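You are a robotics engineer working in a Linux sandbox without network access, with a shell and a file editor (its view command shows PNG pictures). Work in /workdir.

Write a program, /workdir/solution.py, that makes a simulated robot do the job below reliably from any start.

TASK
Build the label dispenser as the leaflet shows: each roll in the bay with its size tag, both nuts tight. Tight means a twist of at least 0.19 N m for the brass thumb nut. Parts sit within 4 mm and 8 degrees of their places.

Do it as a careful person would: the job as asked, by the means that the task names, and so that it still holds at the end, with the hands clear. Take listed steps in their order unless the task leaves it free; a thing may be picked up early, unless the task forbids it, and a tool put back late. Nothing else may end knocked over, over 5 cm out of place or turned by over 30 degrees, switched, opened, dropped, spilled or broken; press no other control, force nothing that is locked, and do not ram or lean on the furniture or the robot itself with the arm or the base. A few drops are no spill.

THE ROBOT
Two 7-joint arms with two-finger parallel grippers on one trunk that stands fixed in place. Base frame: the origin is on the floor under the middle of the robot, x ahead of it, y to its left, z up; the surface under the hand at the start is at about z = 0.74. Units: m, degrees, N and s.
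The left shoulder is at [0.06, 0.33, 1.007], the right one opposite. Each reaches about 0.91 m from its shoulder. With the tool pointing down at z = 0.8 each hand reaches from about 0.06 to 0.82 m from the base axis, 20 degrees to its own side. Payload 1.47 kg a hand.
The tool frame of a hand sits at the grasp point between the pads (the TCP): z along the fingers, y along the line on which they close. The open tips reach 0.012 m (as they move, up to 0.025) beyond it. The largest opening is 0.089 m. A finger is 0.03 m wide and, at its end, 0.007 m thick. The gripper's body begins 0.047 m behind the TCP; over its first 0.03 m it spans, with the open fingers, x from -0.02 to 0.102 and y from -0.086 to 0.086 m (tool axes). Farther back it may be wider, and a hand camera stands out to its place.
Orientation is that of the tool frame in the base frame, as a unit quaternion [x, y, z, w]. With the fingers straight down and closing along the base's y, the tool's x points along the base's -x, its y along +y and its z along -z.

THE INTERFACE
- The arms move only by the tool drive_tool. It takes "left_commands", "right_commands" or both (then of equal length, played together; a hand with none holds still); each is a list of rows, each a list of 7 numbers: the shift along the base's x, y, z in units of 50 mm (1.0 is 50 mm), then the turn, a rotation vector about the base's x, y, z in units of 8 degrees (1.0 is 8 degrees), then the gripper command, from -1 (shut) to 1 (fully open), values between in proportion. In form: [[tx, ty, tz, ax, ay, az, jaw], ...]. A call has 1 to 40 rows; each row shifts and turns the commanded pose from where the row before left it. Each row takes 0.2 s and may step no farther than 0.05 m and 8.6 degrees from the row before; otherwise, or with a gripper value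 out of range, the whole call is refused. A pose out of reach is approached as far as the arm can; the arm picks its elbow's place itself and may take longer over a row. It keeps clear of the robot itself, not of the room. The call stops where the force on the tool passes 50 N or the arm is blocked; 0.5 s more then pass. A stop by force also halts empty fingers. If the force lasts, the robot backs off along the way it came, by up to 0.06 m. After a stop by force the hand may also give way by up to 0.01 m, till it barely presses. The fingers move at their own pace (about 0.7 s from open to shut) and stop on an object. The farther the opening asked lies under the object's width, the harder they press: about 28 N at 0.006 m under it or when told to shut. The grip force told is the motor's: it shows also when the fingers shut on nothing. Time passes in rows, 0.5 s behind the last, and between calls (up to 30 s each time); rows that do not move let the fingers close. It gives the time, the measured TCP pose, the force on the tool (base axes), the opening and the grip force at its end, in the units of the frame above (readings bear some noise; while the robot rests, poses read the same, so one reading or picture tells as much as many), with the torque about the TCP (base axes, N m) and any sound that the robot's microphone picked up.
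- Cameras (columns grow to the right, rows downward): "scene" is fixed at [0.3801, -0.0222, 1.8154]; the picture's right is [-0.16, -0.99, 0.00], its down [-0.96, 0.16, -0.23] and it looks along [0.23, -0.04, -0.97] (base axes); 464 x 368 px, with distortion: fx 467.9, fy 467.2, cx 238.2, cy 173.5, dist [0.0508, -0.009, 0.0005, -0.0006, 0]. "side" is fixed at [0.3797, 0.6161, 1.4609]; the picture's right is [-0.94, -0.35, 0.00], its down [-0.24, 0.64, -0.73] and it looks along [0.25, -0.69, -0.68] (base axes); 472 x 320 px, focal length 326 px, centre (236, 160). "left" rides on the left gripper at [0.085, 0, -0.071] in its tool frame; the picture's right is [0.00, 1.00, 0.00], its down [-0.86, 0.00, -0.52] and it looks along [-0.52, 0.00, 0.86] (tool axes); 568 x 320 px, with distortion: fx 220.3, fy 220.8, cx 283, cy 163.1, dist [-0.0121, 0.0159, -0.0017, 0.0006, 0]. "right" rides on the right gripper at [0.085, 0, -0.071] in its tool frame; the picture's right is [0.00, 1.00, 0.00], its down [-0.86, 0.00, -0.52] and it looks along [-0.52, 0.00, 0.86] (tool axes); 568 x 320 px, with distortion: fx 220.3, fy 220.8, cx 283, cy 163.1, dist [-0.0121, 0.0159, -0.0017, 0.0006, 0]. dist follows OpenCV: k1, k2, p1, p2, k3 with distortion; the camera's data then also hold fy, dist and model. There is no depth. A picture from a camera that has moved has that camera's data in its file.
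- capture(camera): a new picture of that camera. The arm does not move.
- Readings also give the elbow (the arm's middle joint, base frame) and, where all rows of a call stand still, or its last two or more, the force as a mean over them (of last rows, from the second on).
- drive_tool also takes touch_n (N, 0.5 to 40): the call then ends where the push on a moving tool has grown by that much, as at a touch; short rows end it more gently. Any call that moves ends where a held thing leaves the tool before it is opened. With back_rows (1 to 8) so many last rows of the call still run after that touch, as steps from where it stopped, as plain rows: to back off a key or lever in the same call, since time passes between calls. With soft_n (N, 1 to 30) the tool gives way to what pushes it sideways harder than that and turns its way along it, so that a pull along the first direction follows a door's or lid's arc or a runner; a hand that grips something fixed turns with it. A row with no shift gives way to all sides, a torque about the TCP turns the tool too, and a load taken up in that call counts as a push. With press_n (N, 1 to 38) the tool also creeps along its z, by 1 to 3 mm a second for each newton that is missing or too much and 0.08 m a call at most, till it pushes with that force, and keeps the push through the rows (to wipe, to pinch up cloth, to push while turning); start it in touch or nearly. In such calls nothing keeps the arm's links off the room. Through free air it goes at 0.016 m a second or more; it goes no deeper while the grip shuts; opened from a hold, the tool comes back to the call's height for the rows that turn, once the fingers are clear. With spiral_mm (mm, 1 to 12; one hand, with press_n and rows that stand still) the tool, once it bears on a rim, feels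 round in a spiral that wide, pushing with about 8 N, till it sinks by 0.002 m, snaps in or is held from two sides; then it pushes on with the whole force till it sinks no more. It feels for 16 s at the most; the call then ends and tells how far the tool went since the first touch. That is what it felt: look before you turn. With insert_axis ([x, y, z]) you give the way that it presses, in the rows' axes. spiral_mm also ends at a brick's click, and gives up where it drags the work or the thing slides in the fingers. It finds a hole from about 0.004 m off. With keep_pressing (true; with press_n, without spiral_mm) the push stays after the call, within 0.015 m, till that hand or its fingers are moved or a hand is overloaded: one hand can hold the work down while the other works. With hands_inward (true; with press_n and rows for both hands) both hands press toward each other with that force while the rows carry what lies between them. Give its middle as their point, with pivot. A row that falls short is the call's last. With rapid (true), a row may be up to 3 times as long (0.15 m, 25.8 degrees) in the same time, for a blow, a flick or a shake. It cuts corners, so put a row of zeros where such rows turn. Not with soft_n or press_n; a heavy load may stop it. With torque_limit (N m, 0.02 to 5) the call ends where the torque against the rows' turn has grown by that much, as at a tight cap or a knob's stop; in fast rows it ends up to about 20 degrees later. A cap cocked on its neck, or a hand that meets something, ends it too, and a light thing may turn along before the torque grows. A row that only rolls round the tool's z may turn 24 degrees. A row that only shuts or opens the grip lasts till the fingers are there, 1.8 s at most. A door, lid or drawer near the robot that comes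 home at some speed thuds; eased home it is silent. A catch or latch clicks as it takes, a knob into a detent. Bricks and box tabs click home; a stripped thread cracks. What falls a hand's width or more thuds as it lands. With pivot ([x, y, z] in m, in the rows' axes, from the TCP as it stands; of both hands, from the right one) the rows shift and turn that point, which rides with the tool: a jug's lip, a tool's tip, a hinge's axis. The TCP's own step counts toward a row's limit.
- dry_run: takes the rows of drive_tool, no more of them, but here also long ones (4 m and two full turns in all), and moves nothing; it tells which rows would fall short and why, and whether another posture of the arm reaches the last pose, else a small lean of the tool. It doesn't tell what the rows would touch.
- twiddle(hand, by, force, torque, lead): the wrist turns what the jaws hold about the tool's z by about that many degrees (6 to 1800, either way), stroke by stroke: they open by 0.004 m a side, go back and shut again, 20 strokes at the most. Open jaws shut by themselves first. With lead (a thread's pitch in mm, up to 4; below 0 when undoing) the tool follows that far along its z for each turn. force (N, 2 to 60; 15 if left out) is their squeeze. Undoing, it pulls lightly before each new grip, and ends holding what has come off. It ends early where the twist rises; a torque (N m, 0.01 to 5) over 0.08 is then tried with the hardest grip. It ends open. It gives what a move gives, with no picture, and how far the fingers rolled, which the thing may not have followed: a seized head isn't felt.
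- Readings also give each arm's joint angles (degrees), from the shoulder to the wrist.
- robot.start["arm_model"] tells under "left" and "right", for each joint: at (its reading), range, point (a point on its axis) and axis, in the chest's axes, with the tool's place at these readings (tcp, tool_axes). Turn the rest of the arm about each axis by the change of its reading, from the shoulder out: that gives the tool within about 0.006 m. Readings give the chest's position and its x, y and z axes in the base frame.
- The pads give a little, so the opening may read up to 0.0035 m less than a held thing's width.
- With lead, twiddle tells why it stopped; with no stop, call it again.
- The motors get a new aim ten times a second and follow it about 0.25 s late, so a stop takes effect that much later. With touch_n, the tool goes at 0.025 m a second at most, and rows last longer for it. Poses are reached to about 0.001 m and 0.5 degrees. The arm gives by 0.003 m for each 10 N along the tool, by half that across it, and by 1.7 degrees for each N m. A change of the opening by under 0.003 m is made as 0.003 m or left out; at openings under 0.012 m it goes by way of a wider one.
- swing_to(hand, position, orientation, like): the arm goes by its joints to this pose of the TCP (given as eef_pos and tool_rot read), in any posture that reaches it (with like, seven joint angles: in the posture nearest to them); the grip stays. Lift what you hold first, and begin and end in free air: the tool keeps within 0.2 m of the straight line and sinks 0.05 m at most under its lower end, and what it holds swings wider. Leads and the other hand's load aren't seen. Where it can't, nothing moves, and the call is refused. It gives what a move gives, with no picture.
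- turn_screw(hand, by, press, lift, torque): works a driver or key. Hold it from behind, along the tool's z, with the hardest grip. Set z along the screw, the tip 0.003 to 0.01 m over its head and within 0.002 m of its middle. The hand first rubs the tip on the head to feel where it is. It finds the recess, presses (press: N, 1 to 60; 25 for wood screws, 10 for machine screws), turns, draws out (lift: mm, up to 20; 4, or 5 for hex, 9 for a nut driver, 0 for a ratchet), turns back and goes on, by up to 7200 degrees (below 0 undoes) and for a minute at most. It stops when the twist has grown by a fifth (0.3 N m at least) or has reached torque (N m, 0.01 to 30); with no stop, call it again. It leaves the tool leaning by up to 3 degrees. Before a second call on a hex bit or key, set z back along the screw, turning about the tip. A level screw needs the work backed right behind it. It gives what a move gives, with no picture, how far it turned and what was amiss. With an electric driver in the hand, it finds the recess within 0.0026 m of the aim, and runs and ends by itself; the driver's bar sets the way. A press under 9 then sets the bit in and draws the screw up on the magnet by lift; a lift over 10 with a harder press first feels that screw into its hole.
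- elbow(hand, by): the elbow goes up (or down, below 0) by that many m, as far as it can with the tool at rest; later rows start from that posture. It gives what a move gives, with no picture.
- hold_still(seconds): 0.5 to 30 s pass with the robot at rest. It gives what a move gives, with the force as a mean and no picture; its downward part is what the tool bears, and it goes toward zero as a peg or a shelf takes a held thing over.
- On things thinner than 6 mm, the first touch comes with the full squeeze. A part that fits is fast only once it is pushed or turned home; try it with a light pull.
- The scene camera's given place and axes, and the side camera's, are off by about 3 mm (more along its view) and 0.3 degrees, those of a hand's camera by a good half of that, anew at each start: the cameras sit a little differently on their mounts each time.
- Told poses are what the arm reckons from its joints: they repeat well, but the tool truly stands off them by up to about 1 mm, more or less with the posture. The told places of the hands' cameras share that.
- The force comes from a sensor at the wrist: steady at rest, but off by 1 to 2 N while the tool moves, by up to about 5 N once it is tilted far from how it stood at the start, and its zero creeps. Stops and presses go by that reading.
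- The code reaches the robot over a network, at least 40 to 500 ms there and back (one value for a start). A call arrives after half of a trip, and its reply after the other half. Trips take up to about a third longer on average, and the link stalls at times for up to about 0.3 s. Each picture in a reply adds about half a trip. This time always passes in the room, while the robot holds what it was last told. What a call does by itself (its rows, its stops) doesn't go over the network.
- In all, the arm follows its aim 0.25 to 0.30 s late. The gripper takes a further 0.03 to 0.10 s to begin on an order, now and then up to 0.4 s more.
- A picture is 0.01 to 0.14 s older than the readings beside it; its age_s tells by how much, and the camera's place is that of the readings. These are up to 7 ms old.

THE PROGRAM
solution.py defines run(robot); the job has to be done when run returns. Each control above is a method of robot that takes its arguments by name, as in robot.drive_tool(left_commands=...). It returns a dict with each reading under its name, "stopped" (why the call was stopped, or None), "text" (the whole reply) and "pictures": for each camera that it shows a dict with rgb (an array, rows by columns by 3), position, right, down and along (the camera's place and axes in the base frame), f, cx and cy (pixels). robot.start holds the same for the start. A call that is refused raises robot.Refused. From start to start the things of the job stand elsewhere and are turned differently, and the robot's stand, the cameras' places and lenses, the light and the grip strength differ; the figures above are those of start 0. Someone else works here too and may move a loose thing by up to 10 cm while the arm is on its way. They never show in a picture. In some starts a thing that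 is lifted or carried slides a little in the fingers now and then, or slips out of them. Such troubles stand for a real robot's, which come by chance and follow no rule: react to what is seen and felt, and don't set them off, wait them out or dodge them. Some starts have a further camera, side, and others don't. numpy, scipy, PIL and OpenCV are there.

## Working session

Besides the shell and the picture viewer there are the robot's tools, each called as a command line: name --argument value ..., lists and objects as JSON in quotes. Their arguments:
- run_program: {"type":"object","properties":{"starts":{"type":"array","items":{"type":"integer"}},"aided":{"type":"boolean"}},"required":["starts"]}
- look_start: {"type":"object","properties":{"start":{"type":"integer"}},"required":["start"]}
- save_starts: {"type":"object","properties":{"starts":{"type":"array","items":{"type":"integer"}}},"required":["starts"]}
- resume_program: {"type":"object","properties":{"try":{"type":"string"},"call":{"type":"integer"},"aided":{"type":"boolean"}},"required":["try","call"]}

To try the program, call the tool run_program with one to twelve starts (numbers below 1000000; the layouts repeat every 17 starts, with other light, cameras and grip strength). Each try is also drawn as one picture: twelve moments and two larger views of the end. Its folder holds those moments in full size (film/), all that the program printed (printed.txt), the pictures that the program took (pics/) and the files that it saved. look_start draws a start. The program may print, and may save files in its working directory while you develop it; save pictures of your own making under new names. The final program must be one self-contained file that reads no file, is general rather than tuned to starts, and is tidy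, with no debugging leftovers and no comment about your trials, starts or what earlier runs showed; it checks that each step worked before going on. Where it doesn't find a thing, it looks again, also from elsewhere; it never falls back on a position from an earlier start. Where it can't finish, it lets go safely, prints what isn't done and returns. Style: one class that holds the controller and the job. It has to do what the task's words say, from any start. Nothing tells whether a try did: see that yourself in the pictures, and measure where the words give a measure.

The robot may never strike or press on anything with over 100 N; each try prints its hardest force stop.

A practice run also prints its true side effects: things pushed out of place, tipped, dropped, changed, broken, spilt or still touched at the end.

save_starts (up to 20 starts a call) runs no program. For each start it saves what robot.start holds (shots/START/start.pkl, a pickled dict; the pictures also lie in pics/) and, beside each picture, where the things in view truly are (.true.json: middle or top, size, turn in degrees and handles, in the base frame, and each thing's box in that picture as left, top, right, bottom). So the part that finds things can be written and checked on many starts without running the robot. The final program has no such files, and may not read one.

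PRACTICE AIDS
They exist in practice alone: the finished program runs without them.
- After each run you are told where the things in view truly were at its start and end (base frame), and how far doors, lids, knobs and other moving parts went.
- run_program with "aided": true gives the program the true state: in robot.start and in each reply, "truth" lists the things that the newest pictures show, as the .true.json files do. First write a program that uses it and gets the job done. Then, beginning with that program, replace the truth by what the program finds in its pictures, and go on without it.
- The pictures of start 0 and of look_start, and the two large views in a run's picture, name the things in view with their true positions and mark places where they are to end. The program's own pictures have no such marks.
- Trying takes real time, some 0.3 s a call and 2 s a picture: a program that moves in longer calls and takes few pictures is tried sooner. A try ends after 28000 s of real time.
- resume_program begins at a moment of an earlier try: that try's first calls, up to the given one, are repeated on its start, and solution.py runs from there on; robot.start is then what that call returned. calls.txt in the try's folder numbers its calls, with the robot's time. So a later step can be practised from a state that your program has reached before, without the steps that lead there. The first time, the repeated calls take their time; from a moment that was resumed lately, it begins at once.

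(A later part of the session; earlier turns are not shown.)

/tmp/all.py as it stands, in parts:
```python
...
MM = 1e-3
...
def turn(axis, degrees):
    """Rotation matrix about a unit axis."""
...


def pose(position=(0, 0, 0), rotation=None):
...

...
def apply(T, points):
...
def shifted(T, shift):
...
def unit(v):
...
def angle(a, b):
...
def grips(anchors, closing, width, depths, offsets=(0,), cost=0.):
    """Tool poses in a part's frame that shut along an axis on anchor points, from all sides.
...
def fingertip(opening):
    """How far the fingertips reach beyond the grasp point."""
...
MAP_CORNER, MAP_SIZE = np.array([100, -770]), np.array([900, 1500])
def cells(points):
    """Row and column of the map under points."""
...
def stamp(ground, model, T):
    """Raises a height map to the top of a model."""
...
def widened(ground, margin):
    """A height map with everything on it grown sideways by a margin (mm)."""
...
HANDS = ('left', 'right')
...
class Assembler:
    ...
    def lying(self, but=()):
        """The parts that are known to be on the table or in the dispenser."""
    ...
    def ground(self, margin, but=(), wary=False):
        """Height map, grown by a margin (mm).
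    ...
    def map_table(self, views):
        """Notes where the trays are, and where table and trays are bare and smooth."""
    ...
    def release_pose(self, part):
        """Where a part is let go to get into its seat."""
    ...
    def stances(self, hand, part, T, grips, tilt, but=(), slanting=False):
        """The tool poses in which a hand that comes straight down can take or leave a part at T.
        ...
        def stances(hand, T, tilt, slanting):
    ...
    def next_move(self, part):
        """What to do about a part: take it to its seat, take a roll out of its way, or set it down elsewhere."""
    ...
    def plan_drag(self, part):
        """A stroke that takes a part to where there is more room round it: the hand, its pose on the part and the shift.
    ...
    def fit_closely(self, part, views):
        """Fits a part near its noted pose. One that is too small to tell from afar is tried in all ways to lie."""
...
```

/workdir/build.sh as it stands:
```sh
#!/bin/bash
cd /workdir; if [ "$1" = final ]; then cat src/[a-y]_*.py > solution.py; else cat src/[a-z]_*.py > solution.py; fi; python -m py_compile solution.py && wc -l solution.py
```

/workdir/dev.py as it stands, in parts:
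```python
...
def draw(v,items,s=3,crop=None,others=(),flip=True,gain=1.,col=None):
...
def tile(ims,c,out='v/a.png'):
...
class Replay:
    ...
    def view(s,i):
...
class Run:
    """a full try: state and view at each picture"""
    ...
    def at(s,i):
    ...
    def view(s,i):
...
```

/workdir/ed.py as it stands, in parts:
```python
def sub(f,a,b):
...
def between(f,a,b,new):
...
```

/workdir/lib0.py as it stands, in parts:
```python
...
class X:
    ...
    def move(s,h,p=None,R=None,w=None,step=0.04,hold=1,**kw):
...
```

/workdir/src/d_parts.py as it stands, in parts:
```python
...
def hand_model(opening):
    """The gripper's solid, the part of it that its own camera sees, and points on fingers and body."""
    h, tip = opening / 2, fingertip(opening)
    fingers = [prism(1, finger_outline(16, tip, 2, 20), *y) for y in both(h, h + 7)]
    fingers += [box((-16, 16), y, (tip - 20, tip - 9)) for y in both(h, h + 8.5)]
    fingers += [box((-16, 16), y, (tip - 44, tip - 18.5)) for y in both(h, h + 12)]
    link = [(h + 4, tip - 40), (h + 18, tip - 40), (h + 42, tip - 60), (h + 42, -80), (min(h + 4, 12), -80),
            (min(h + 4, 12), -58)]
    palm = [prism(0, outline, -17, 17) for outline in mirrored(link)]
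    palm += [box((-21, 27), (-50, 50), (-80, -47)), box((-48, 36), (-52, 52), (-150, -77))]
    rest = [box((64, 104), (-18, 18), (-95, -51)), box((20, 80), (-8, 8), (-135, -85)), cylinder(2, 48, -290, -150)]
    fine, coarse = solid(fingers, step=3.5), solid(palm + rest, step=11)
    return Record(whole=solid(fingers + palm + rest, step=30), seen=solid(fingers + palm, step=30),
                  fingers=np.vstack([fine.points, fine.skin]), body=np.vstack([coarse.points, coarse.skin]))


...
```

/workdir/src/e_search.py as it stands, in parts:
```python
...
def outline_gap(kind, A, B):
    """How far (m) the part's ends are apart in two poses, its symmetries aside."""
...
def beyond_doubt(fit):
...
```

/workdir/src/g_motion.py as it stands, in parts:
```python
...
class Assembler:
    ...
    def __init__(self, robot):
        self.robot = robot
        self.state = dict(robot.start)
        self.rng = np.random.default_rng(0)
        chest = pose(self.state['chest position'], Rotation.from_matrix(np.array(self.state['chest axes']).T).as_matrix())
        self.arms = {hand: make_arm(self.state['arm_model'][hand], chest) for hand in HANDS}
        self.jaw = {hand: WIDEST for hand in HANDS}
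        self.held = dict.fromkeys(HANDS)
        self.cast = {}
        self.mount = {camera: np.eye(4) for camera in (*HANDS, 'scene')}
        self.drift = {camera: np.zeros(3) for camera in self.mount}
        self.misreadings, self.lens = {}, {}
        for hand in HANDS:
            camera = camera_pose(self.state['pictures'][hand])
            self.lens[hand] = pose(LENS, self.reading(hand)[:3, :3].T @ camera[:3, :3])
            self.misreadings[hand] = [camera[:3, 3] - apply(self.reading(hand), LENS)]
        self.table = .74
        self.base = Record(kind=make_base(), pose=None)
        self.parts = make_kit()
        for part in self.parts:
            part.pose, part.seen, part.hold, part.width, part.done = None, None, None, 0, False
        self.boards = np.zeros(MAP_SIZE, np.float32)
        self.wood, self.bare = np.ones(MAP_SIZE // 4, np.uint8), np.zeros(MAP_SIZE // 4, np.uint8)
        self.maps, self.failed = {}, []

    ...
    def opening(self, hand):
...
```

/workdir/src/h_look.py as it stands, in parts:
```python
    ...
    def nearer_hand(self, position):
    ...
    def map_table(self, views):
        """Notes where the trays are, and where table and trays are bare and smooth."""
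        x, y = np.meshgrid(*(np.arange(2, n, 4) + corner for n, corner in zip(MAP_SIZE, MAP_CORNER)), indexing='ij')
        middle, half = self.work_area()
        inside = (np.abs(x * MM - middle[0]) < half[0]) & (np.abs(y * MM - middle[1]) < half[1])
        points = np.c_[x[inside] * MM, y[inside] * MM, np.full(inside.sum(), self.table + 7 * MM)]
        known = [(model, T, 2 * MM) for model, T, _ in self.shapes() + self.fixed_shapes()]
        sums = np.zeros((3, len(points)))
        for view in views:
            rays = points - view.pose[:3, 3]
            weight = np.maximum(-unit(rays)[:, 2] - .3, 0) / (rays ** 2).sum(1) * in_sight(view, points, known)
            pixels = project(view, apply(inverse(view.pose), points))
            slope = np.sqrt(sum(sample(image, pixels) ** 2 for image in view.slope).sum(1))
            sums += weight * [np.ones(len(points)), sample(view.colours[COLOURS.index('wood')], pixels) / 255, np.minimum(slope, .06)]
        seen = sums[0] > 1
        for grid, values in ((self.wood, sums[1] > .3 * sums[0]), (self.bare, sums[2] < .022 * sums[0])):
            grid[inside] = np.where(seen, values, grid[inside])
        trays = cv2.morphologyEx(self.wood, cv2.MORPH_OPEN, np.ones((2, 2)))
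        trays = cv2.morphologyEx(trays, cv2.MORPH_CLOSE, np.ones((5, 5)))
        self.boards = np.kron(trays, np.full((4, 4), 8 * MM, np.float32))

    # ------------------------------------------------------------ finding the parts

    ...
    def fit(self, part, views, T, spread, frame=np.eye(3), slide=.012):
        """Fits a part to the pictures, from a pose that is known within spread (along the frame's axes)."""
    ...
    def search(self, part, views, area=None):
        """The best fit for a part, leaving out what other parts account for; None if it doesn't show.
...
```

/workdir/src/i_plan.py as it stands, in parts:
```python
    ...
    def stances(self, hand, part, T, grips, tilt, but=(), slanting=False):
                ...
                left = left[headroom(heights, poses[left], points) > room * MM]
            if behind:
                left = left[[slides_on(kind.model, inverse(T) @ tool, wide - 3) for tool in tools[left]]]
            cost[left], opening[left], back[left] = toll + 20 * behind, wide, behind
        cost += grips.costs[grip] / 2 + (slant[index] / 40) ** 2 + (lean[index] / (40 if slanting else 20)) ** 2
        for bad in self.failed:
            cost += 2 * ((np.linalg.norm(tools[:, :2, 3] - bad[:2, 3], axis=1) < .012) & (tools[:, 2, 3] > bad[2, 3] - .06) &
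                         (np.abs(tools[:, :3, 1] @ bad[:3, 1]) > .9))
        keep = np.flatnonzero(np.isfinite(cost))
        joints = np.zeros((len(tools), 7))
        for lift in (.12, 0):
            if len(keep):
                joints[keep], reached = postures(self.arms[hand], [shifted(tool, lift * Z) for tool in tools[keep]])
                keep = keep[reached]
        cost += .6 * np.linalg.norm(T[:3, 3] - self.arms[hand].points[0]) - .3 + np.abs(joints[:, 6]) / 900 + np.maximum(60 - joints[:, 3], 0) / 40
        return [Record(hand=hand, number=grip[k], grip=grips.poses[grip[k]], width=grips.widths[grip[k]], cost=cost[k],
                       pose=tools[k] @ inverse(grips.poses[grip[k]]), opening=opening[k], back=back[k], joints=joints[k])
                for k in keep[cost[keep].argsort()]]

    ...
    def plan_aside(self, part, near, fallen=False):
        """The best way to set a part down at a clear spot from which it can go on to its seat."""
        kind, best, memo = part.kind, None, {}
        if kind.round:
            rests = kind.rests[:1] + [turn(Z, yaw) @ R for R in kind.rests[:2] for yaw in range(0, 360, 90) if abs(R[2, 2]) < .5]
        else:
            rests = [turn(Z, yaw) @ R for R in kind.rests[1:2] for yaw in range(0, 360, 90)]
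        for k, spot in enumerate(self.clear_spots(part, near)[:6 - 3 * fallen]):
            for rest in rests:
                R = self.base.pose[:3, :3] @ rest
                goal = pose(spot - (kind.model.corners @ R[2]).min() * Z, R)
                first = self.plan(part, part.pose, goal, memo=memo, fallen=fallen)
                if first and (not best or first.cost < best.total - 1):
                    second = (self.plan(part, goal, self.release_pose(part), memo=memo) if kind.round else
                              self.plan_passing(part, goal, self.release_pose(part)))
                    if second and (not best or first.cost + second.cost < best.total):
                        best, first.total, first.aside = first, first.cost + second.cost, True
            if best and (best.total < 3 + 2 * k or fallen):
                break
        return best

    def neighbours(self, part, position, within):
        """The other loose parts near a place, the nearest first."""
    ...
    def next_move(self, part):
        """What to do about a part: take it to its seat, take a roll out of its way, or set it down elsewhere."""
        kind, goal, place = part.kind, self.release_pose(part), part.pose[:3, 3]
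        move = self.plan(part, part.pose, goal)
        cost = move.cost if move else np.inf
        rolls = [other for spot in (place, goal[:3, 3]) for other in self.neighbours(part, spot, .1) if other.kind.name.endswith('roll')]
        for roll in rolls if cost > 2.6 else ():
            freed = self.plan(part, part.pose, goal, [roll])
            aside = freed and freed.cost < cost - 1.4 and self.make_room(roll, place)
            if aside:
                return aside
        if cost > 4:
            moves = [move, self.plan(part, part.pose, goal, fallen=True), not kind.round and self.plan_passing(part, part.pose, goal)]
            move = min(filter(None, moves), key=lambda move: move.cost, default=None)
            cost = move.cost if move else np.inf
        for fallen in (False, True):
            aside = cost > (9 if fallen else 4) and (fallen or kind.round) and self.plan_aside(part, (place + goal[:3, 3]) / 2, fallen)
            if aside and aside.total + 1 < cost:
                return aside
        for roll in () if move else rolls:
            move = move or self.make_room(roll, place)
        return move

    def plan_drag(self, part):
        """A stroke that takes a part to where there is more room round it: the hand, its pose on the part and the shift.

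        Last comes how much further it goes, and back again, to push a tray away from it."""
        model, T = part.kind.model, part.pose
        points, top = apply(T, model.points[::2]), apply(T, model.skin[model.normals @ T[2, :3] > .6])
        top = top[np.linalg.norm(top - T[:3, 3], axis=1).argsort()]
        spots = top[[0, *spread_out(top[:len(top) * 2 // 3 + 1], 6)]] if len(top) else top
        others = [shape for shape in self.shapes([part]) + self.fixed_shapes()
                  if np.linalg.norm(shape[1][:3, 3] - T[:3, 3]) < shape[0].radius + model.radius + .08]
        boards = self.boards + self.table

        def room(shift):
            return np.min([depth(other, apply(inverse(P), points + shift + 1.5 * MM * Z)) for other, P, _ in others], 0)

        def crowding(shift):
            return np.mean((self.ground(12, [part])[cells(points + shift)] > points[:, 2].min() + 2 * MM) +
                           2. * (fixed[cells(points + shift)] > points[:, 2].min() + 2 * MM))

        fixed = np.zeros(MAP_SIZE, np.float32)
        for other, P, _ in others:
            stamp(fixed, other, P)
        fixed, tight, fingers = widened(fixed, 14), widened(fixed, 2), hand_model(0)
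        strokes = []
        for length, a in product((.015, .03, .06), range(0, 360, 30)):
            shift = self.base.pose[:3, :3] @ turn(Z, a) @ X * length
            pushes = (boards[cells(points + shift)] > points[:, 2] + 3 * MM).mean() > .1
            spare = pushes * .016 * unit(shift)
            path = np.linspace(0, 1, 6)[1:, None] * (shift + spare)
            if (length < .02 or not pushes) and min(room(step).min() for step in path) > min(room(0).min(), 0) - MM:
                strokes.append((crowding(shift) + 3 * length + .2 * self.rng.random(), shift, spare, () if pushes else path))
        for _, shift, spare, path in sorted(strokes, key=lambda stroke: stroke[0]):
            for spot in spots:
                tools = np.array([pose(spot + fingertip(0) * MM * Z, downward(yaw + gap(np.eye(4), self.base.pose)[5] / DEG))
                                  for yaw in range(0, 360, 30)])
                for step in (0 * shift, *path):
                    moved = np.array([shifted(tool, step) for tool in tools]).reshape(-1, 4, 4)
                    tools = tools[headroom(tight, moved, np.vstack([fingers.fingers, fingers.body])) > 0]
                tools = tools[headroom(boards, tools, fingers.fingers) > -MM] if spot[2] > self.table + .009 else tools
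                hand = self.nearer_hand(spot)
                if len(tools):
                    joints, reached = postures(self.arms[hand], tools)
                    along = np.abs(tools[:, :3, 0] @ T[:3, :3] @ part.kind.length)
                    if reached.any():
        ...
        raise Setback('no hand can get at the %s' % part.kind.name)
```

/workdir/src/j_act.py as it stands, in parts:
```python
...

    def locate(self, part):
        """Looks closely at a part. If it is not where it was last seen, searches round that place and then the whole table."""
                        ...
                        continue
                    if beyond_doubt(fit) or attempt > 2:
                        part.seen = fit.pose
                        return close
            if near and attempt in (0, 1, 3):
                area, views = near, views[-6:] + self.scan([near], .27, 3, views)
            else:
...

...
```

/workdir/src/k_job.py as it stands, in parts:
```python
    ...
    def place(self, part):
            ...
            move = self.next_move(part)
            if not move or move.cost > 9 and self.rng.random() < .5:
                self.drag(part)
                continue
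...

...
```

```bash
cd /workdir && ./build.sh && d=$(ls -d runs/024_start141*) && awk "/===== 8 /{f=1} f{print} /RESULT.* 8 /{if(f)exit}" $d/log.txt | cut -c1-170 | grep -v "stop drive" | head -50; cat t53.py | head -30
```

```text
2270 solution.py
c977  p244 t1643 cpu 249 ===== 8 red strip
c984  p246 t1656 cpu 249   locate red strip e0.82 c0.99 s1.4 [359.2  -0.3 758.8] axis [-0.3 -0.  10. ] moved 2.1
c984  p246 t1656 cpu 250   plan red strip left 0.2 w18 o30 back0 tilt 1/0 at [0. 0. 5.]
c990  p247 t1668 cpu 250   sight e0.95 c0.98 s0.4 [ 0.7 -0.  -0.1] mm [-0.  -0.1 -0. ] deg
c994  p247 t1676 cpu 250   clasped w18.0 off 0.2
c999  p247 t1682 cpu 250   INJECTED DROP red strip f0.11 [388.4  -2.5 841.1]
c999  p247 t1682 cpu 250   SETBACK <run_path>.Setback: injected drop | e0.95 c0.98 s0.4
c1000 p247 t1684 cpu 250 ===== 8 red strip
c1007 p249 t1697 cpu 251   locate red strip e0.53 c0.58 s1.4 [382.4   5.7 762.7] axis [ -0.2   0.  -10. ] moved 17.6
c1007 p249 t1697 cpu 255   search red strip 2 e0.61 c0.68 s1.4 [384.8   2.8 755.2] [0.4 1.4 9.9]
c1014 p252 t1710 cpu 263   search red strip 5 e0.60 c0.70 s2.9 [390.8   3.8 745.8] [-0.   3.5  9.4]
c1020 p254 t1728 cpu 264   locate red strip e0.63 c0.76 s1.3 [390.9   1.9 746.6] axis [3.  0.1 9.6] moved 10.2
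c1020 p254 t1728 cpu 268   search red strip 2 e0.63 c0.78 s1.4 [384.6   7.  754.8] [ 0.  -2.9  9.6]
c1020 p254 t1728 cpu 270   plan red strip left 4.1 w18 o22 back25 tilt 16/0 at [ 0.  0. -5.]
c1023 p255 t1740 cpu 271   SETBACK <run_path>.Setback: the red strip has been moved | e0.21 c0.46 s0.5
c1038 p259 t1762 cpu 273   base [0. 0. 0.] mm [0. 0. 0.] deg e0.67 c0.94 s1.3
c1038 p259 t1762 cpu 273 ===== 8 red strip
c1042 p261 t1769 cpu 273   locate red strip e0.51 c0.65 s1.4 [386.9  10.6 751.4] axis [2.8 0.2 9.6] moved 10.1
c1042 p261 t1769 cpu 276   search red strip 2 e0.76 c0.67 s1.2 [395.4 -10.7 745.8] [-0.3  0.6 10. ]
c1042 p261 t1769 cpu 277   plan NONE
c1042 p261 t1769 cpu 277   drag right [393.2 -13.1 772. ] [-15.  -0.  -0.] [-16.  -0.  -0.]
c1049 p261 t1788 cpu 277    short 16.2 F [ 0.7 -1.4  2.9]
c1056 p263 t1803 cpu 278   locate red strip e0.84 c0.96 s1.4 [390.   -1.9 743.3] axis [ 0.2 -0.  10. ] moved 25.3
c1056 p263 t1803 cpu 281   search red strip 2 e0.85 c0.98 s1.4 [390.   -1.7 743.3] [ 0.   0.6 10. ]
c1060 p265 t1812 cpu 282   locate red strip e0.85 c0.97 s1.4 [390.   -1.6 743.4] axis [ 0.6  0.  10. ] moved 0.6
c1060 p265 t1812 cpu 283   plan NONE
c1060 p265 t1812 cpu 283   drag right [392.4  -3.8 769.6] [-15.  -0.  -0.] [-16.  -0.  -0.]
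c1067 p265 t1823 cpu 283    short 5.5 F [ 0.6 -1.3  0.6]
c1074 p267 t1838 cpu 284   locate red strip e0.93 c0.99 s1.4 [376.4  -2.  743.1] axis [ 0.4  0.  10. ] moved 7.2
c1074 p267 t1838 cpu 287   search red strip 2 e0.93 c0.99 s1.4 [376.4  -2.  743.1] [ 0.   0.4 10. ]
c1078 p269 t1847 cpu 288   locate red strip e0.93 c0.99 s1.4 [376.3  -1.9 743.3] axis [ 0.4  0.  10. ] moved 0.5
c1078 p269 t1847 cpu 289   plan NONE
c1078 p269 t1847 cpu 289   drag left [374.    0.2 769.8] [ -7.5 -13.   -0. ] [ -8.  -13.9  -0. ]
c1088 p269 t1867 cpu 289    short 5.4 F [-0.3 -0.3 -0.8]
c1098 p271 t1889 cpu 290   locate red strip e0.91 c0.99 s1.4 [368.1 -14.5 743.5] axis [ 0.1 -0.  10. ] moved 5.5
c1098 p271 t1889 cpu 292   search red strip 2 e0.91 c0.99 s1.4 [368.2 -14.4 743.4] [-0.   0.1 10. ]
c1102 p273 t1897 cpu 293   locate red strip e0.91 c0.99 s1.4 [367.9 -14.2 743.5] axis [-0.1 -0.  10. ] moved 0.6
c1102 p273 t1897 cpu 294   plan NONE
c1102 p273 t1897 cpu 294   drag right [365.5 -12.1 769.8] [  0. -15.  -0.] [  0. -16.  -0.]
c1107 p273 t1907 cpu 295    short 5.4 F [ 0.  -1.3  1.6]
c1114 p275 t1923 cpu 295   locate red strip e0.93 c0.99 s1.4 [368.4 -28.7 742.7] axis [ 0.1 -0.  10. ] moved 4.8
c1114 p275 t1923 cpu 299   search red strip 2 e0.93 c0.99 s1.4 [368.4 -28.7 742.6] [ 0.   0.3 10. ]
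c1118 p277 t1932 cpu 300   locate red strip e0.93 c0.99 s1.4 [368.4 -28.6 743.3] axis [ 0.4 -0.  10. ] moved 4.0
c1118 p277 t1932 cpu 301   plan NONE
c1118 p277 t1932 cpu 301   drag right [370.9 -30.7 769.6] [-0. 15.  0.] [-0.  0.  0.]
c1123 p277 t1941 cpu 301    short 5.7 F [ 0.4 -1.   0.8]
c1130 p279 t1955 cpu 302   locate red strip e0.93 c0.99 s1.4 [368.8 -14.6 742.9] axis [ 0.4 -0.  10. ] moved 1.3
c1130 p279 t1955 cpu 306   search red strip 2 e0.93 c0.99 s1.4 [368.8 -14.6 742.9] [ 0.   0.4 10. ]
c1134 p281 t1965 cpu 307   locate red strip e0.93 c0.99 s1.4 [368.8 -14.6 743. ] axis [ 0.4 -0.  10. ] moved 0.1
c1134 p281 t1965 cpu 308   plan NONE
from dev import *
for n,k in (('123',6),('125',5),('122',7),('131',7)):
    R=Run('020_start'+n)
    c=[c for c in pickle.load(open('dd/cases%s.pkl'%n,'rb')) if c['k']==k][0]
    a=R.at(c['i']); a.wood,a.bare=R.final['wood'],R.final['bare']; a.map_table([]); p=a.parts[k]; p.pose=c['fit']['pose']
    for h in HANDS:
        S=a.stances(h,p,p.pose,p.kind.grips[1],66,slanting=True)
        print(n,k,h,len(S),[(int(s.width),round(s.cost,1),int(angle((s.pose@s.grip)[:3,2],-Z))) for s in S[:6]])
    try:
        h,T,s,sp=a.plan_drag(p); print(n,p.kind.name,h,apply(inverse(a.base.pose),T[:3,3])*1000,T[:3,0],s*1000,sp*1000)
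    except Setback as e: print(n,p.kind.name,e)
```

```bash
cd /workdir && export OMP_NUM_THREADS=1 OPENBLAS_NUM_THREADS=1 && cat > t57.py <<'E'
from dev import *
R=Run('024_start141')
vs=[R.view(i) for i in (279,280)]
a=R.at(281); p=a.parts[8]; n=[s for s in R.snaps if s['call']<=1140][-1]
a.wood,a.bare=R.snaps[-1]['wood'],R.snaps[-1]['bare']; a.map_table([])
p.pose=pose([.3688,-.0146,.743],p.pose[:3,:3])
g=a.ground(0); im=np.uint8(np.clip((g-a.table)*8000,0,255))[150:450,500:1000]
im=cv2.cvtColor(cv2.resize(im[::-1,::-1],None,fx=2,fy=2),cv2.COLOR_GRAY2BGR)
tile([draw(v,[(p.kind.model,p.pose)],s=1.75,gain=1.3) for v in vs]+[im],2)
print(a.table)
for h in HANDS:
    print(h,len(a.stances(h,p,p.pose,p.kind.grips[1],66,slanting=True)),len(a.stances(h,p,a.release_pose(p),p.kind.grips[1],66)))
E
python t57.py
```

```text
0.7400664205060122
left 0 328
right 0 336
```

View /workdir/v/a.png

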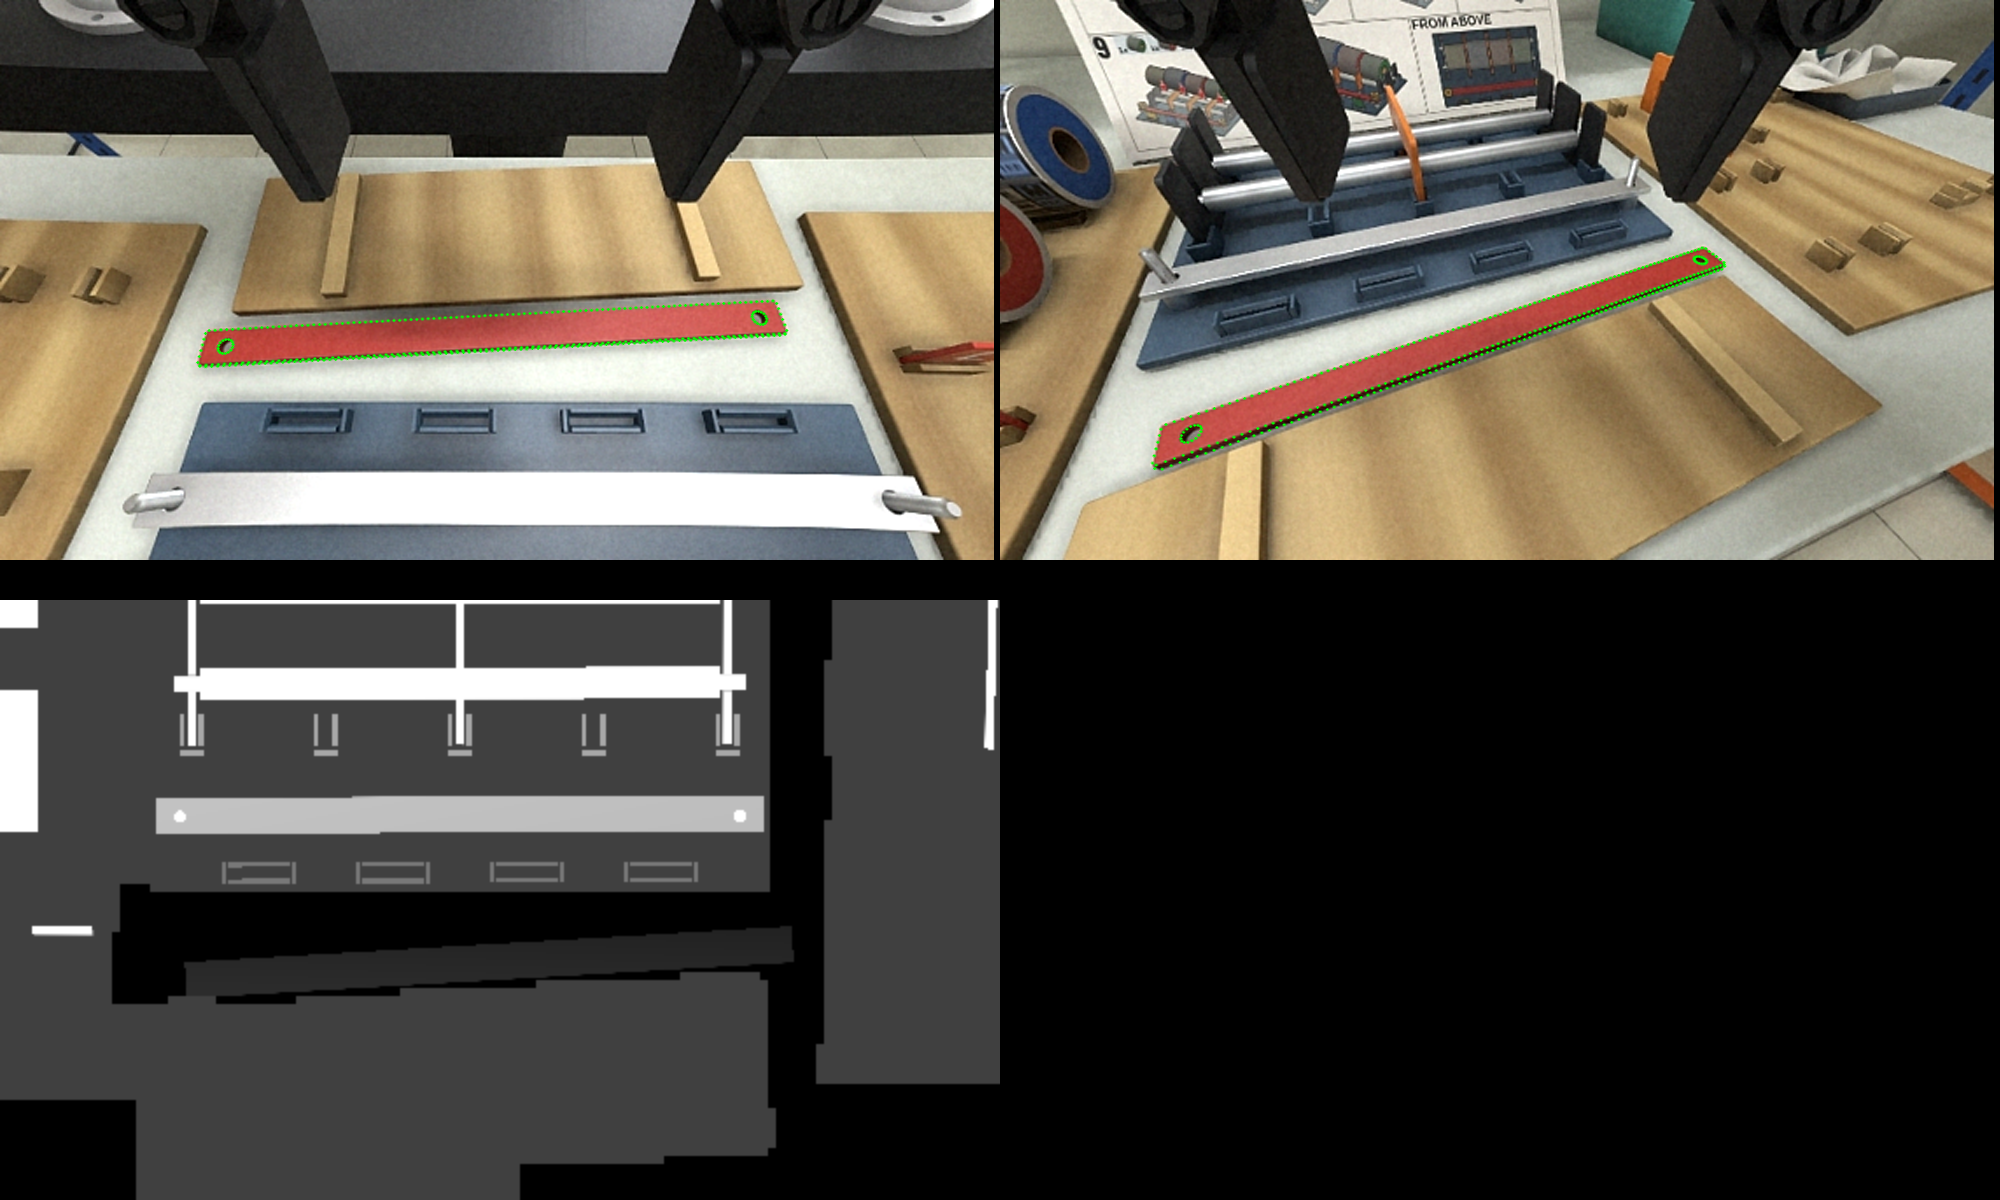

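```bash
cd /workdir && d=$(ls -d runs/024_start141*) && grep RESULT $d/log.txt | cut -c1-120; awk "/===== 4 /{f=1} f{print} /RESULT.* 4 /{if(f)exit}" $d/log.txt | cut -c7-11,26-150 | grep -v "stop drive" | sed -n 5,30p; d=$(ls -d runs/024_start142*); awk "/===== 13 /{f=1} f{print} /RESULT.* 13 /{if(f)exit}" $d/log.txt | cut -c7-11,26-150 | grep -E "plan|SETB|short|drag" | head -30
```

```text
c131  p36  t 229 cpu  89 RESULT ok 1 cheek 84 s
c211  p54  t 366 cpu 110 RESULT ok 2 roller 137 s
c661  p171 t1136 cpu 212 RESULT FAIL 4 divider _GiveUp() True
c748  p189 t1264 cpu 221 RESULT ok 5 divider 127 s
c939  p237 t1585 cpu 246 RESULT FAIL 6 divider Setback('the fingers miss the divider') False
c1335 p325 t2374 cpu 376 RESULT FAIL 8 red strip _GiveUp() True
c1630 p391 t3211 cpu2067 RESULT FAIL 10 nut _GiveUp() True
c1990 p471 t3789 cpu2130 RESULT ok 17 M roll 99 s
p64    clasped w4.0 off -0.4
p64    INJECTED DROP divider f0.17 [554.3 -92.6 852.3]
p64    SETBACK <run_path>.Setback: injected drop | e0.91 c0.64 s0.4
p64  ===== 4 divider
p66    locate divider e0.23 c0.01 s1.0 [554.5 -92.6 765.9] axis [ 0.1 -0.  10. ] moved 2.7
p66    search divider 2 e0.89 c0.97 s0.8 [ 550.1 -158.6  776.3] [-0.   2.6  9.7]
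p68    locate divider e0.76 c0.88 s1.1 [ 549.  -152.9  775.7] axis [-0.   0.2 10. ] moved 20.4
p68    search divider 2 e0.68 c0.67 s1.1 [ 562.4 -151.5  775.7] [-0.  -0.3 10. ]
p68    plan divider right 3.9 w4 o13 back0 tilt 0/0 at [ 0.  0. 11.]
p69    sight e0.94 c0.86 s0.3 [ 0.3  1.7 -0.3] mm [0. 0. 0.] deg
p69     short 7.9 F [ 0.3 -0.9  0.6]
p69    SETBACK <run_path>.Setback: the fingers touch something on the way to the divider | e0.94 c0.86 s0.3
p73    base [0. 0. 0.] mm [0. 0. 0.] deg e0.67 c0.92 s1.9
p73  ===== 4 divider
p75    locate divider e0.91 c0.91 s1.1 [ 549.2 -151.3  775.5] axis [-0.   0.1 10. ] moved 2.5
p75    plan NONE
p75    drag right [ 549.1 -151.1  826.8] [-14.9 -26.   -0. ] [-0. -0. -0.]
p75     short 5.4 F [-0.1 -0.6  0.5]
p77    locate divider e0.37 c0.29 s1.0 [ 536.6 -171.3  771. ] axis [ 0.3 -0.4 10. ] moved 11.9
p77    search divider 2 e0.84 c0.82 s1.4 [ 539.4 -166.4  755.8] [ 0.  -9.8  1.8]
p79    locate divider e0.82 c0.95 s1.4 [ 539.7 -166.4  755.6] axis [ 0.  -9.8  1.9] moved 0.9
p79    plan NONE
p79    drag right [ 542.  -175.8  783.8] [ 15.1 -25.9   0. ] [ 0. -0.  0.]
p81    locate divider e0.44 c0.38 s1.4 [ 545.3 -194.6  754.4] axis [-0.2 -9.8  1.8] moved 11.3
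p81    search divider 2 e0.91 c0.96 s0.7 [ 537.6 -253.2  776.1] [-0.1 -0.  10. ]
p83    locate divider e0.93 c0.87 s1.2 [ 538.3 -253.4  774.9] axis [-0.   0.1 10. ] moved 2.0
p269   plan M tag left 0.4 w3 o15 back0 tilt 0/0 at [0. 0. 0.]
p270   SETBACK <run_path>.Setback: injected drop | e0.73 c0.72 s0.6
p274   plan M tag right 5.3 w32 o44 back0 tilt 32/14 at [-17.  -8.   0.] PASS w30 at [ 0. -7. -4.] [420.   0. 890.]
p275   SETBACK <run_path>.Setback: the fingers miss the M tag | e0.94 c0.91 s0.7
p283   plan M tag left 4.5 w30 o42 back0 tilt 0/0 at [  0.  -2. -19.] PASS w3 at [0. 0. 0.] [420.   0. 890.]
p284    short 8.0 F [0.2 0.8 1.5]
p284   SETBACK <run_path>.Setback: the fingers touch something on the way to the M tag | e0.91 c0.86 s0.6
p290   plan M tag left 4.7 w32 o44 back0 tilt 0/0 at [0. 2. 0.] PASS w30 at [ 0.  8. -2.] [420.   0. 890.]
p291    short 7.6 F [0.5 0.2 0.7]
p291   SETBACK <run_path>.Setback: the fingers touch something on the way to the M tag | e0.89 c0.87 s0.6
p297   plan M tag left 2.6 w30 o42 back0 tilt 15/14 at [ 0. -3. 19.] ASIDE [386. 208. 749.]
p298   SETBACK <run_path>.Setback: the fingers miss the M tag | e0.93 c0.88 s0.7
p304   plan M tag left 2.6 w32 o44 back0 tilt 15/14 at [19. -3.  0.] ASIDE [386. 208. 749.]
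p305    short 6.8 F [-0.3  0.4  1.9]
p305   SETBACK <run_path>.Setback: the fingers touch something on the way to the M tag | e0.82 c0.93 s0.6
p311   plan M tag left 2.7 w32 o44 back0 tilt 14/14 at [19.  3.  0.] ASIDE [386. 208. 749.]
p312    short 3.3 F [0.3 0.5 1.9]
p312   SETBACK <run_path>.Setback: the fingers touch something on the way to the M tag | e0.94 c0.84 s0.6
p318   plan M tag left 6.5 w30 o42 back0 tilt 0/0 at [  0.   2. -19.] PASS w3 at [0. 0. 0.] [340.   0. 890.]
p319    short 8.2 F [0.7 0.8 1.1]
p319   SETBACK <run_path>.Setback: the fingers touch something on the way to the M tag | e0.89 c0.95 s0.6
```

```bash
cd /workdir && export OMP_NUM_THREADS=1 OPENBLAS_NUM_THREADS=1 && cat > t58.py <<'E'
from dev import *
R=Run('024_start142')
vs=[R.view(i) for i in (288,289)]
a=R.at(290); p=a.parts[13]; n=[s for s in R.snaps if s['call']<=R.shots[290]['snap']['call']][-1]
a.wood,a.bare=n['wood'].copy(),n['bare'].copy(); a.map_table([])
def show():
    g=a.ground(0); im=np.uint8(np.clip((g-a.table)*8000,0,255)); im=cv2.cvtColor(im,cv2.COLOR_GRAY2BGR)
    im[...,2]=np.where(np.kron(a.bare,np.ones((4,4)))>0,im[...,2],200)
    i,j=cells(p.pose[:3,3]); return cv2.resize(im[i-100:i+100,j-150:j+150][::-1,::-1],None,fx=2,fy=2)
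m0=show(); a.map_table(vs); m1=show()
tile([draw(v,[(p.kind.model,p.pose)],s=1.2,gain=1.3) for v in vs]+[m0,m1],2)
E
python t58.py
```

```text
(no output)
```

View /workdir/v/a.png

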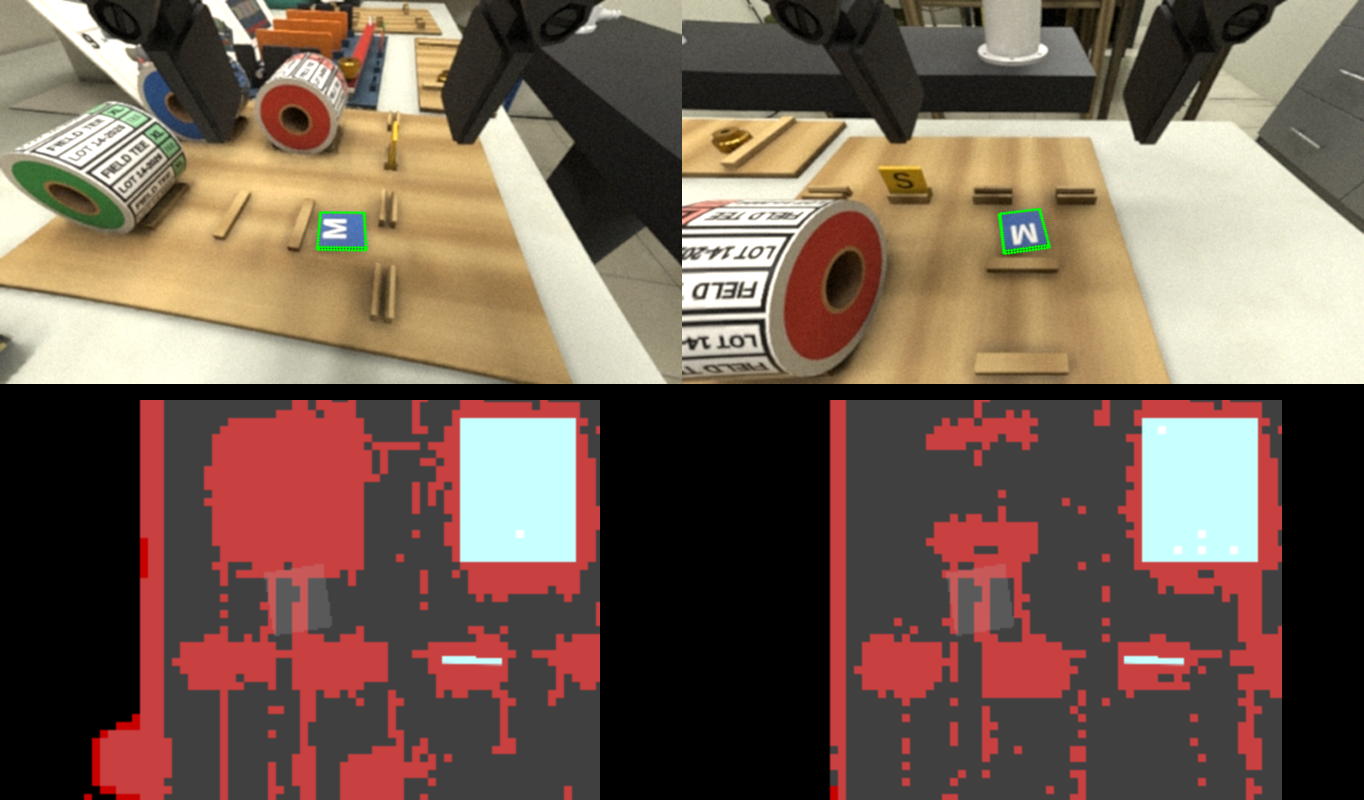

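```bash
cd /workdir && export OMP_NUM_THREADS=1 OPENBLAS_NUM_THREADS=1 && cp -r src src_bak024 && cat > e1.py <<'E'
from ed import *
sub('g_motion.py',"""        self.boards = np.zeros(MAP_SIZE, np.float32)
""","""        self.boards, self.rough = np.zeros((2, *MAP_SIZE), np.float32)
""")
sub('h_look.py',"""        \"\"\"Notes where the trays are, and where table and trays are bare and smooth.\"\"\"""",
"""        \"\"\"Notes where the trays are, where table and trays are bare, and the rough spots where holders may stand.\"\"\"""")
sub('h_look.py',"""        self.boards = np.kron(trays, np.full((4, 4), 8 * MM, np.float32))
""","""        self.boards = np.kron(trays, np.full((4, 4), 8 * MM, np.float32))
        self.rough = np.kron(cv2.morphologyEx(trays & ~self.bare, cv2.MORPH_OPEN, np.ones((3, 3))), np.ones((4, 4), np.float32))
""")
sub('i_plan.py',"""        keep = np.flatnonzero(np.isfinite(cost))
        joints""","""        keep = np.flatnonzero(np.isfinite(cost))
        for k in keep if slanting else ():
            tips = apply(tools[k], hand_model(int(opening[k])).tips)
            cost[k] += 6 * np.mean(self.rough[cells(tips)] * (tips[:, 2] < self.table + .016))
        joints""")
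sub('d_parts.py',"""                  fingers=np.vstack([fine.points, fine.skin]),""","""                  tips=fine.skin[fine.skin[:, 2] > (tip - .1) * MM],
                  fingers=np.vstack([fine.points, fine.skin]),""")
sub('i_plan.py',"""                goal = pose(spot - (kind.model.corners @ R[2]).min() * Z, R)
""","""                goal = pose(spot + (kind.drop * kind.threaded - (kind.model.corners @ R[2]).min()) * Z, R)
""")
sub('i_plan.py',"""            cost = move.cost if move else np.inf
        for fallen""","""            cost = move.cost + 6 * kind.threaded if move else np.inf  # a nut that is held askew is apt to tip off its stud
        for fallen""")
between('i_plan.py',"""        def crowding(shift):""","""        for _, shift, spare, path in sorted""","""        def crowding(shift):
            spot, low = cells(points + shift), points[:, 2].min() + 2 * MM
            return np.mean((self.ground(12, [part])[spot] > low) + 2. * (fixed[spot] > low) + rough[spot])

        fixed = np.zeros(MAP_SIZE, np.float32)
        for other, P, _ in others:
            stamp(fixed, other, P)
        fixed, tight, rough, fingers = widened(fixed, 14), widened(fixed, 2), widened(self.rough, 12), hand_model(0)
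        strokes = []
        for length, a in product((.008, .015, .03, .06), range(0, 360, 30)):
            shift = self.base.pose[:3, :3] @ turn(Z, a) @ X * length
            pushes = (boards[cells(points + shift)] > points[:, 2] + 3 * MM).mean() > .1
            spare = pushes * .016 * unit(shift)
            path = np.linspace(0, 1, 6)[1:, None] * (shift + spare)
            if (length < .02 or not pushes) and min(room(step).min() for step in path) > min(room(0).min(), 0) - MM:
                cost = crowding(shift) + 3 * max(self.rough[cells(points + step)].mean() for step in path) + 3 * length
                grips = () if pushes else self.stances(hand, part, shifted(T, shift), part.kind.grips[1], 10, slanting=True)
                cost += min([4] + [grip.cost for grip in grips]) + .5 * self.rng.random()
                strokes.append((cost, shift, spare, () if pushes else path))
""")
sub('i_plan.py',"""        model, T = part.kind.model, part.pose
        points, top""","""        model, T, hand = part.kind.model, part.pose, self.nearer_hand(part.pose[:3, 3])
        points, top""")
sub('i_plan.py',"""                hand = self.nearer_hand(spot)
                if len(tools):""","""                if len(tools):""")
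sub('j_act.py',"""                    if beyond_doubt(fit) or attempt > 2:
                        part.seen = fit.pose
                        return close
""","""                    if beyond_doubt(fit) or attempt > 2:
                        self.note_place(part, close)
                        return close
""")
sub('j_act.py',"""    def locate(self, part):""","""    def note_place(self, part, views):
        \"\"\"Notes that a part has been seen. If it stands where its like was noted, that one is now the one to look for.\"\"\"
        if part.seen is None or outline_gap(part.kind, part.pose, part.seen) > .008:
            for twin in self.neighbours(part, part.pose[:3, 3], .04):
                if twin.kind.name == part.kind.name and outline_gap(part.kind, part.pose, twin.pose) < .015:
                    twin.pose = twin.seen = part.seen
            self.map_table(views)
        part.seen = part.pose

    def locate(self, part):""")
sub('k_job.py',"""            if not move or move.cost > 9 and self.rng.random() < .5:
""","""            missed = sum(np.linalg.norm((bad - part.pose)[:3, 3]) < .045 for bad in self.failed)
            low = apply(part.pose, part.kind.model.corners)[:, 2].max() < self.table + .016
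            if not move or (move.cost > 9 or low and missed > 1) and self.rng.random() < .5:
""")
sub('k_job.py',"tries=8","tries=12")
E
cat ed.py; python e1.py && sed -n '/def plan_drag/,$p' src/i_plan.py | sed -n 28,50p
```

```text
def sub(f,a,b):
    f='/workdir/src/'+f if '/' not in f else f
    s=open(f).read(); assert s.count(a)==1,(f,a,s.count(a)); open(f,'w').write(s.replace(a,b))
def between(f,a,b,new):
    f='/workdir/src/'+f
    s=open(f).read(); i=s.index(a); j=s.index(b,i) if b else len(s); open(f,'w').write(s[:i]+new+s[j:])
            spare = pushes * .016 * unit(shift)
            path = np.linspace(0, 1, 6)[1:, None] * (shift + spare)
            if (length < .02 or not pushes) and min(room(step).min() for step in path) > min(room(0).min(), 0) - MM:
                cost = crowding(shift) + 3 * max(self.rough[cells(points + step)].mean() for step in path) + 3 * length
                grips = () if pushes else self.stances(hand, part, shifted(T, shift), part.kind.grips[1], 10, slanting=True)
                cost += min([4] + [grip.cost for grip in grips]) + .5 * self.rng.random()
                strokes.append((cost, shift, spare, () if pushes else path))
        for _, shift, spare, path in sorted(strokes, key=lambda stroke: stroke[0]):
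            for spot in spots:
                tools = np.array([pose(spot + fingertip(0) * MM * Z, downward(yaw + gap(np.eye(4), self.base.pose)[5] / DEG))
                                  for yaw in range(0, 360, 30)])
                for step in (0 * shift, *path):
                    moved = np.array([shifted(tool, step) for tool in tools]).reshape(-1, 4, 4)
                    tools = tools[headroom(tight, moved, np.vstack([fingers.fingers, fingers.body])) > 0]
                tools = tools[headroom(boards, tools, fingers.fingers) > -MM] if spot[2] > self.table + .009 else tools
                if len(tools):
                    joints, reached = postures(self.arms[hand], tools)
                    along = np.abs(tools[:, :3, 0] @ T[:3, :3] @ part.kind.length)
                    if reached.any():
                        return hand, tools[(np.abs(joints[:, 6]) / 900 - along + 9 * ~reached).argmin()], shift, spare
        raise Setback('no hand can get at the %s' % part.kind.name)
```

```bash
cd /workdir && export OMP_NUM_THREADS=1 OPENBLAS_NUM_THREADS=1 && grep -h -B2 "plan NONE" runs/024_start*/log.txt | grep "locate nut" | cut -c1-140 | head -3; grep -l "FAIL.*nut" runs/024_start*/log.txt; cat > t59.py <<'E'
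from dev import *
def show(m):
    if not m: return 'NONE'
    t,l=m.take,m.leave
    s='%s %s %.1f w%d o%d back%d tilt %d/%d at %s'%(m.part.kind.name,t.hand,m.cost,t.width,t.opening,t.back*1000,angle((t.pose@t.grip)[:3,2],-Z),angle((l.pose@l.grip)[:3,2],-Z),((t.grip[:3,3]+t.grip[:3,2]*fingertip(t.width)*MM)*1000).round())
    if m.meeting: s+=' PASS'
    if m.aside: s+=' ASIDE %s %s total %.1f'%((l.pose[:3,3]*1000).round(),l.pose[:3,2].round(1),m.total)
    return s
def setup(run,i,k):
    R=Run(run); vs=[R.view(j) for j in (i-2,i-1)]
    a=R.at(i); p=a.parts[k]; n=[s for s in R.snaps if s['call']<=R.shots[i]['snap']['call']][-1]
    a.wood,a.bare=n['wood'].copy(),n['bare'].copy(); a.map_table(vs); return a,p
if __name__=='__main__':
  for run,i,k in (('024_start141',281,8),('024_start142',290,13)):
    a,p=setup(run,i,k); t=time.time()
    print(run,p.pose[:3,3],show(a.next_move(p)),'%.0f s'%(time.time()-t))
    for _ in range(2):
        t=time.time(); h,T,s,sp=a.plan_drag(p); print('  drag',h,s*1000,sp*1000,'%.0f s'%(time.time()-t))
    p.pose=shifted(p.pose,s); print('  then',show(a.next_move(p)))
E
python t59.py
```

```text
c1353 p428 t2270 cpu 502   locate nut e0.79 c0.89 s1.5 [341.1 167.9 757. ] axis [  0.1  -0.2 -10. ] moved 11.6
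c1371 p432 t2338 cpu 648   locate nut e0.80 c0.92 s1.5 [335.2 156.5 757.2] axis [  0.1  -0.2 -10. ] moved 0.4
c1392 p436 t2406 cpu 790   locate nut e0.79 c0.92 s1.5 [345.3 149.8 757.3] axis [ -0.1   0.1 -10. ] moved 0.5
runs/024_start139/log.txt
runs/024_start141/log.txt
runs/024_start142/log.txt
024_start141 [ 0.37 -0.03  0.74] NONE 2 s
  drag right [ 7.49 13.    0.  ] [ 7.99 13.86  0.  ] 0 s
  drag right [3.99 6.93 0.  ] [ 7.99 13.86  0.  ] 1 s
  then NONE
024_start142 [0.47 0.35 0.75] M tag left 5.8 w32 o44 back0 tilt 44/0 at [ 14. -12.   0.] PASS 8 s
  drag left [ 0.01 60.   -0.  ] [ 0.  0. -0.] 6 s
  drag left [30.01 51.96  0.  ] [0. 0. 0.] 7 s
  then M tag left 4.5 w30 o42 back0 tilt 0/0 at [  0.  -2. -19.] PASS
```

```bash
cd /workdir && export OMP_NUM_THREADS=1 OPENBLAS_NUM_THREADS=1 && cat > e1.py <<'E'
from ed import *
sub('h_look.py',"""        trays = cv2.morphologyEx(self.wood, cv2.MORPH_OPEN""","""        tops = np.zeros(MAP_SIZE, np.float32)
        for part in self.lying():
            stamp(tops, part.kind.model, part.pose)
        self.wood[np.abs(tops[2::4, 2::4] - self.table) < 7 * MM] = 0  # what lies that low has no tray under it
        trays = cv2.morphologyEx(self.wood, cv2.MORPH_OPEN""")
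E
python e1.py; cat > t60.py <<'E'
from t59 import *
R=Run('024_start141'); vs=[R.view(j) for j in (279,280)]
a=R.at(281); p=a.parts[8]; n=[s for s in R.snaps if s['call']<=R.shots[281]['snap']['call']][-1]
p.pose=a.fit_closely(p,vs).pose if 0 else a.search(p,vs,(p.pose[:3,3],(.1,.1))).pose
a.wood,a.bare=n['wood'].copy(),n['bare'].copy(); a.map_table(vs); print(p.pose[:3,3],show(a.next_move(p)))
for _ in range(2):
    t=time.time(); h,T,s,sp=a.plan_drag(p); print('  drag',h,s*1000,sp*1000,'%.0f s'%(time.time()-t))
p.pose=shifted(p.pose,s); print('  then',show(a.next_move(p)))
a,p=setup('024_start139',432,9) if 0 else (None,None)
import re
for run in ('139','141','142'):
    L=open(glob.glob('runs/024_start%s*/log.txt'%run)[0]).read().split('\n')
    k=None
    for j,l in enumerate(L):
        if '=====' in l: k=int(l.split('=====')[1].split()[0])
        if 'plan NONE' in l and k in (9,10):
            i=int(re.search(r' p(\d+)',l).group(1)); a,p=setup('024_start'+run,i,k); R=Run('024_start'+run); vs=[R.view(j) for j in (i-2,i-1)]
            p.pose=a.fit_closely(p,vs).pose
            for step in range(3):
                t=time.time(); m=a.next_move(p); print(run,i,p.pose[:3,3],p.pose[2,2],show(m),'%.0f s'%(time.time()-t),flush=True)
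                if not m or not m.aside: break
                p.pose=shifted(m.leave.pose,-.006*Z)
            break
E
python t60.py
```

```text
[ 0.37 -0.01  0.74] NONE
  drag right [12.98  7.51  0.  ] [0. 0. 0.] 2 s
  drag right [12.98  7.51  0.  ] [0. 0. 0.] 2 s
  then red strip left 2.5 w18 o24 back0 tilt 2/0 at [0. 0. 3.]
139 428 [0.34 0.17 0.76] -0.9998775929640266 nut left 4.0 w26 o38 back0 tilt 59/30 at [-9.  0. -4.] ASIDE [314. 160. 766.] [-0.  1.  0.] total 7.1 120 s
139 428 [0.31 0.16 0.76] 1.4874168143337488e-17 nut left 3.3 w26 o38 back0 tilt 30/59 at [-4.  0.  0.] 11 s
141 355 [0.36 0.36 0.76] -0.9999945555500859 nut right 5.1 w26 o38 back0 tilt 59/30 at [-7.  0. -6.] ASIDE [314. -44. 766.] [-1. -0.  0.] total 8.2 108 s
141 355 [ 0.31 -0.04  0.76] 1.4874168143337488e-17 nut left 3.4 w26 o38 back0 tilt 30/59 at [-4.  0.  0.] 19 s
142 229 [0.39 0.05 0.76] -0.9999324131162458 nut right 4.3 w26 o38 back0 tilt 59/30 at [-7.  0. -6.] ASIDE [ 378. -136.  766.] [-0. -1.  0.] total 7.4 113 s
142 229 [ 0.38 -0.14  0.76] 1.48741681433375e-17 nut right 3.3 w26 o38 back0 tilt 30/59 at [-4.  0.  0.] 10 s
```

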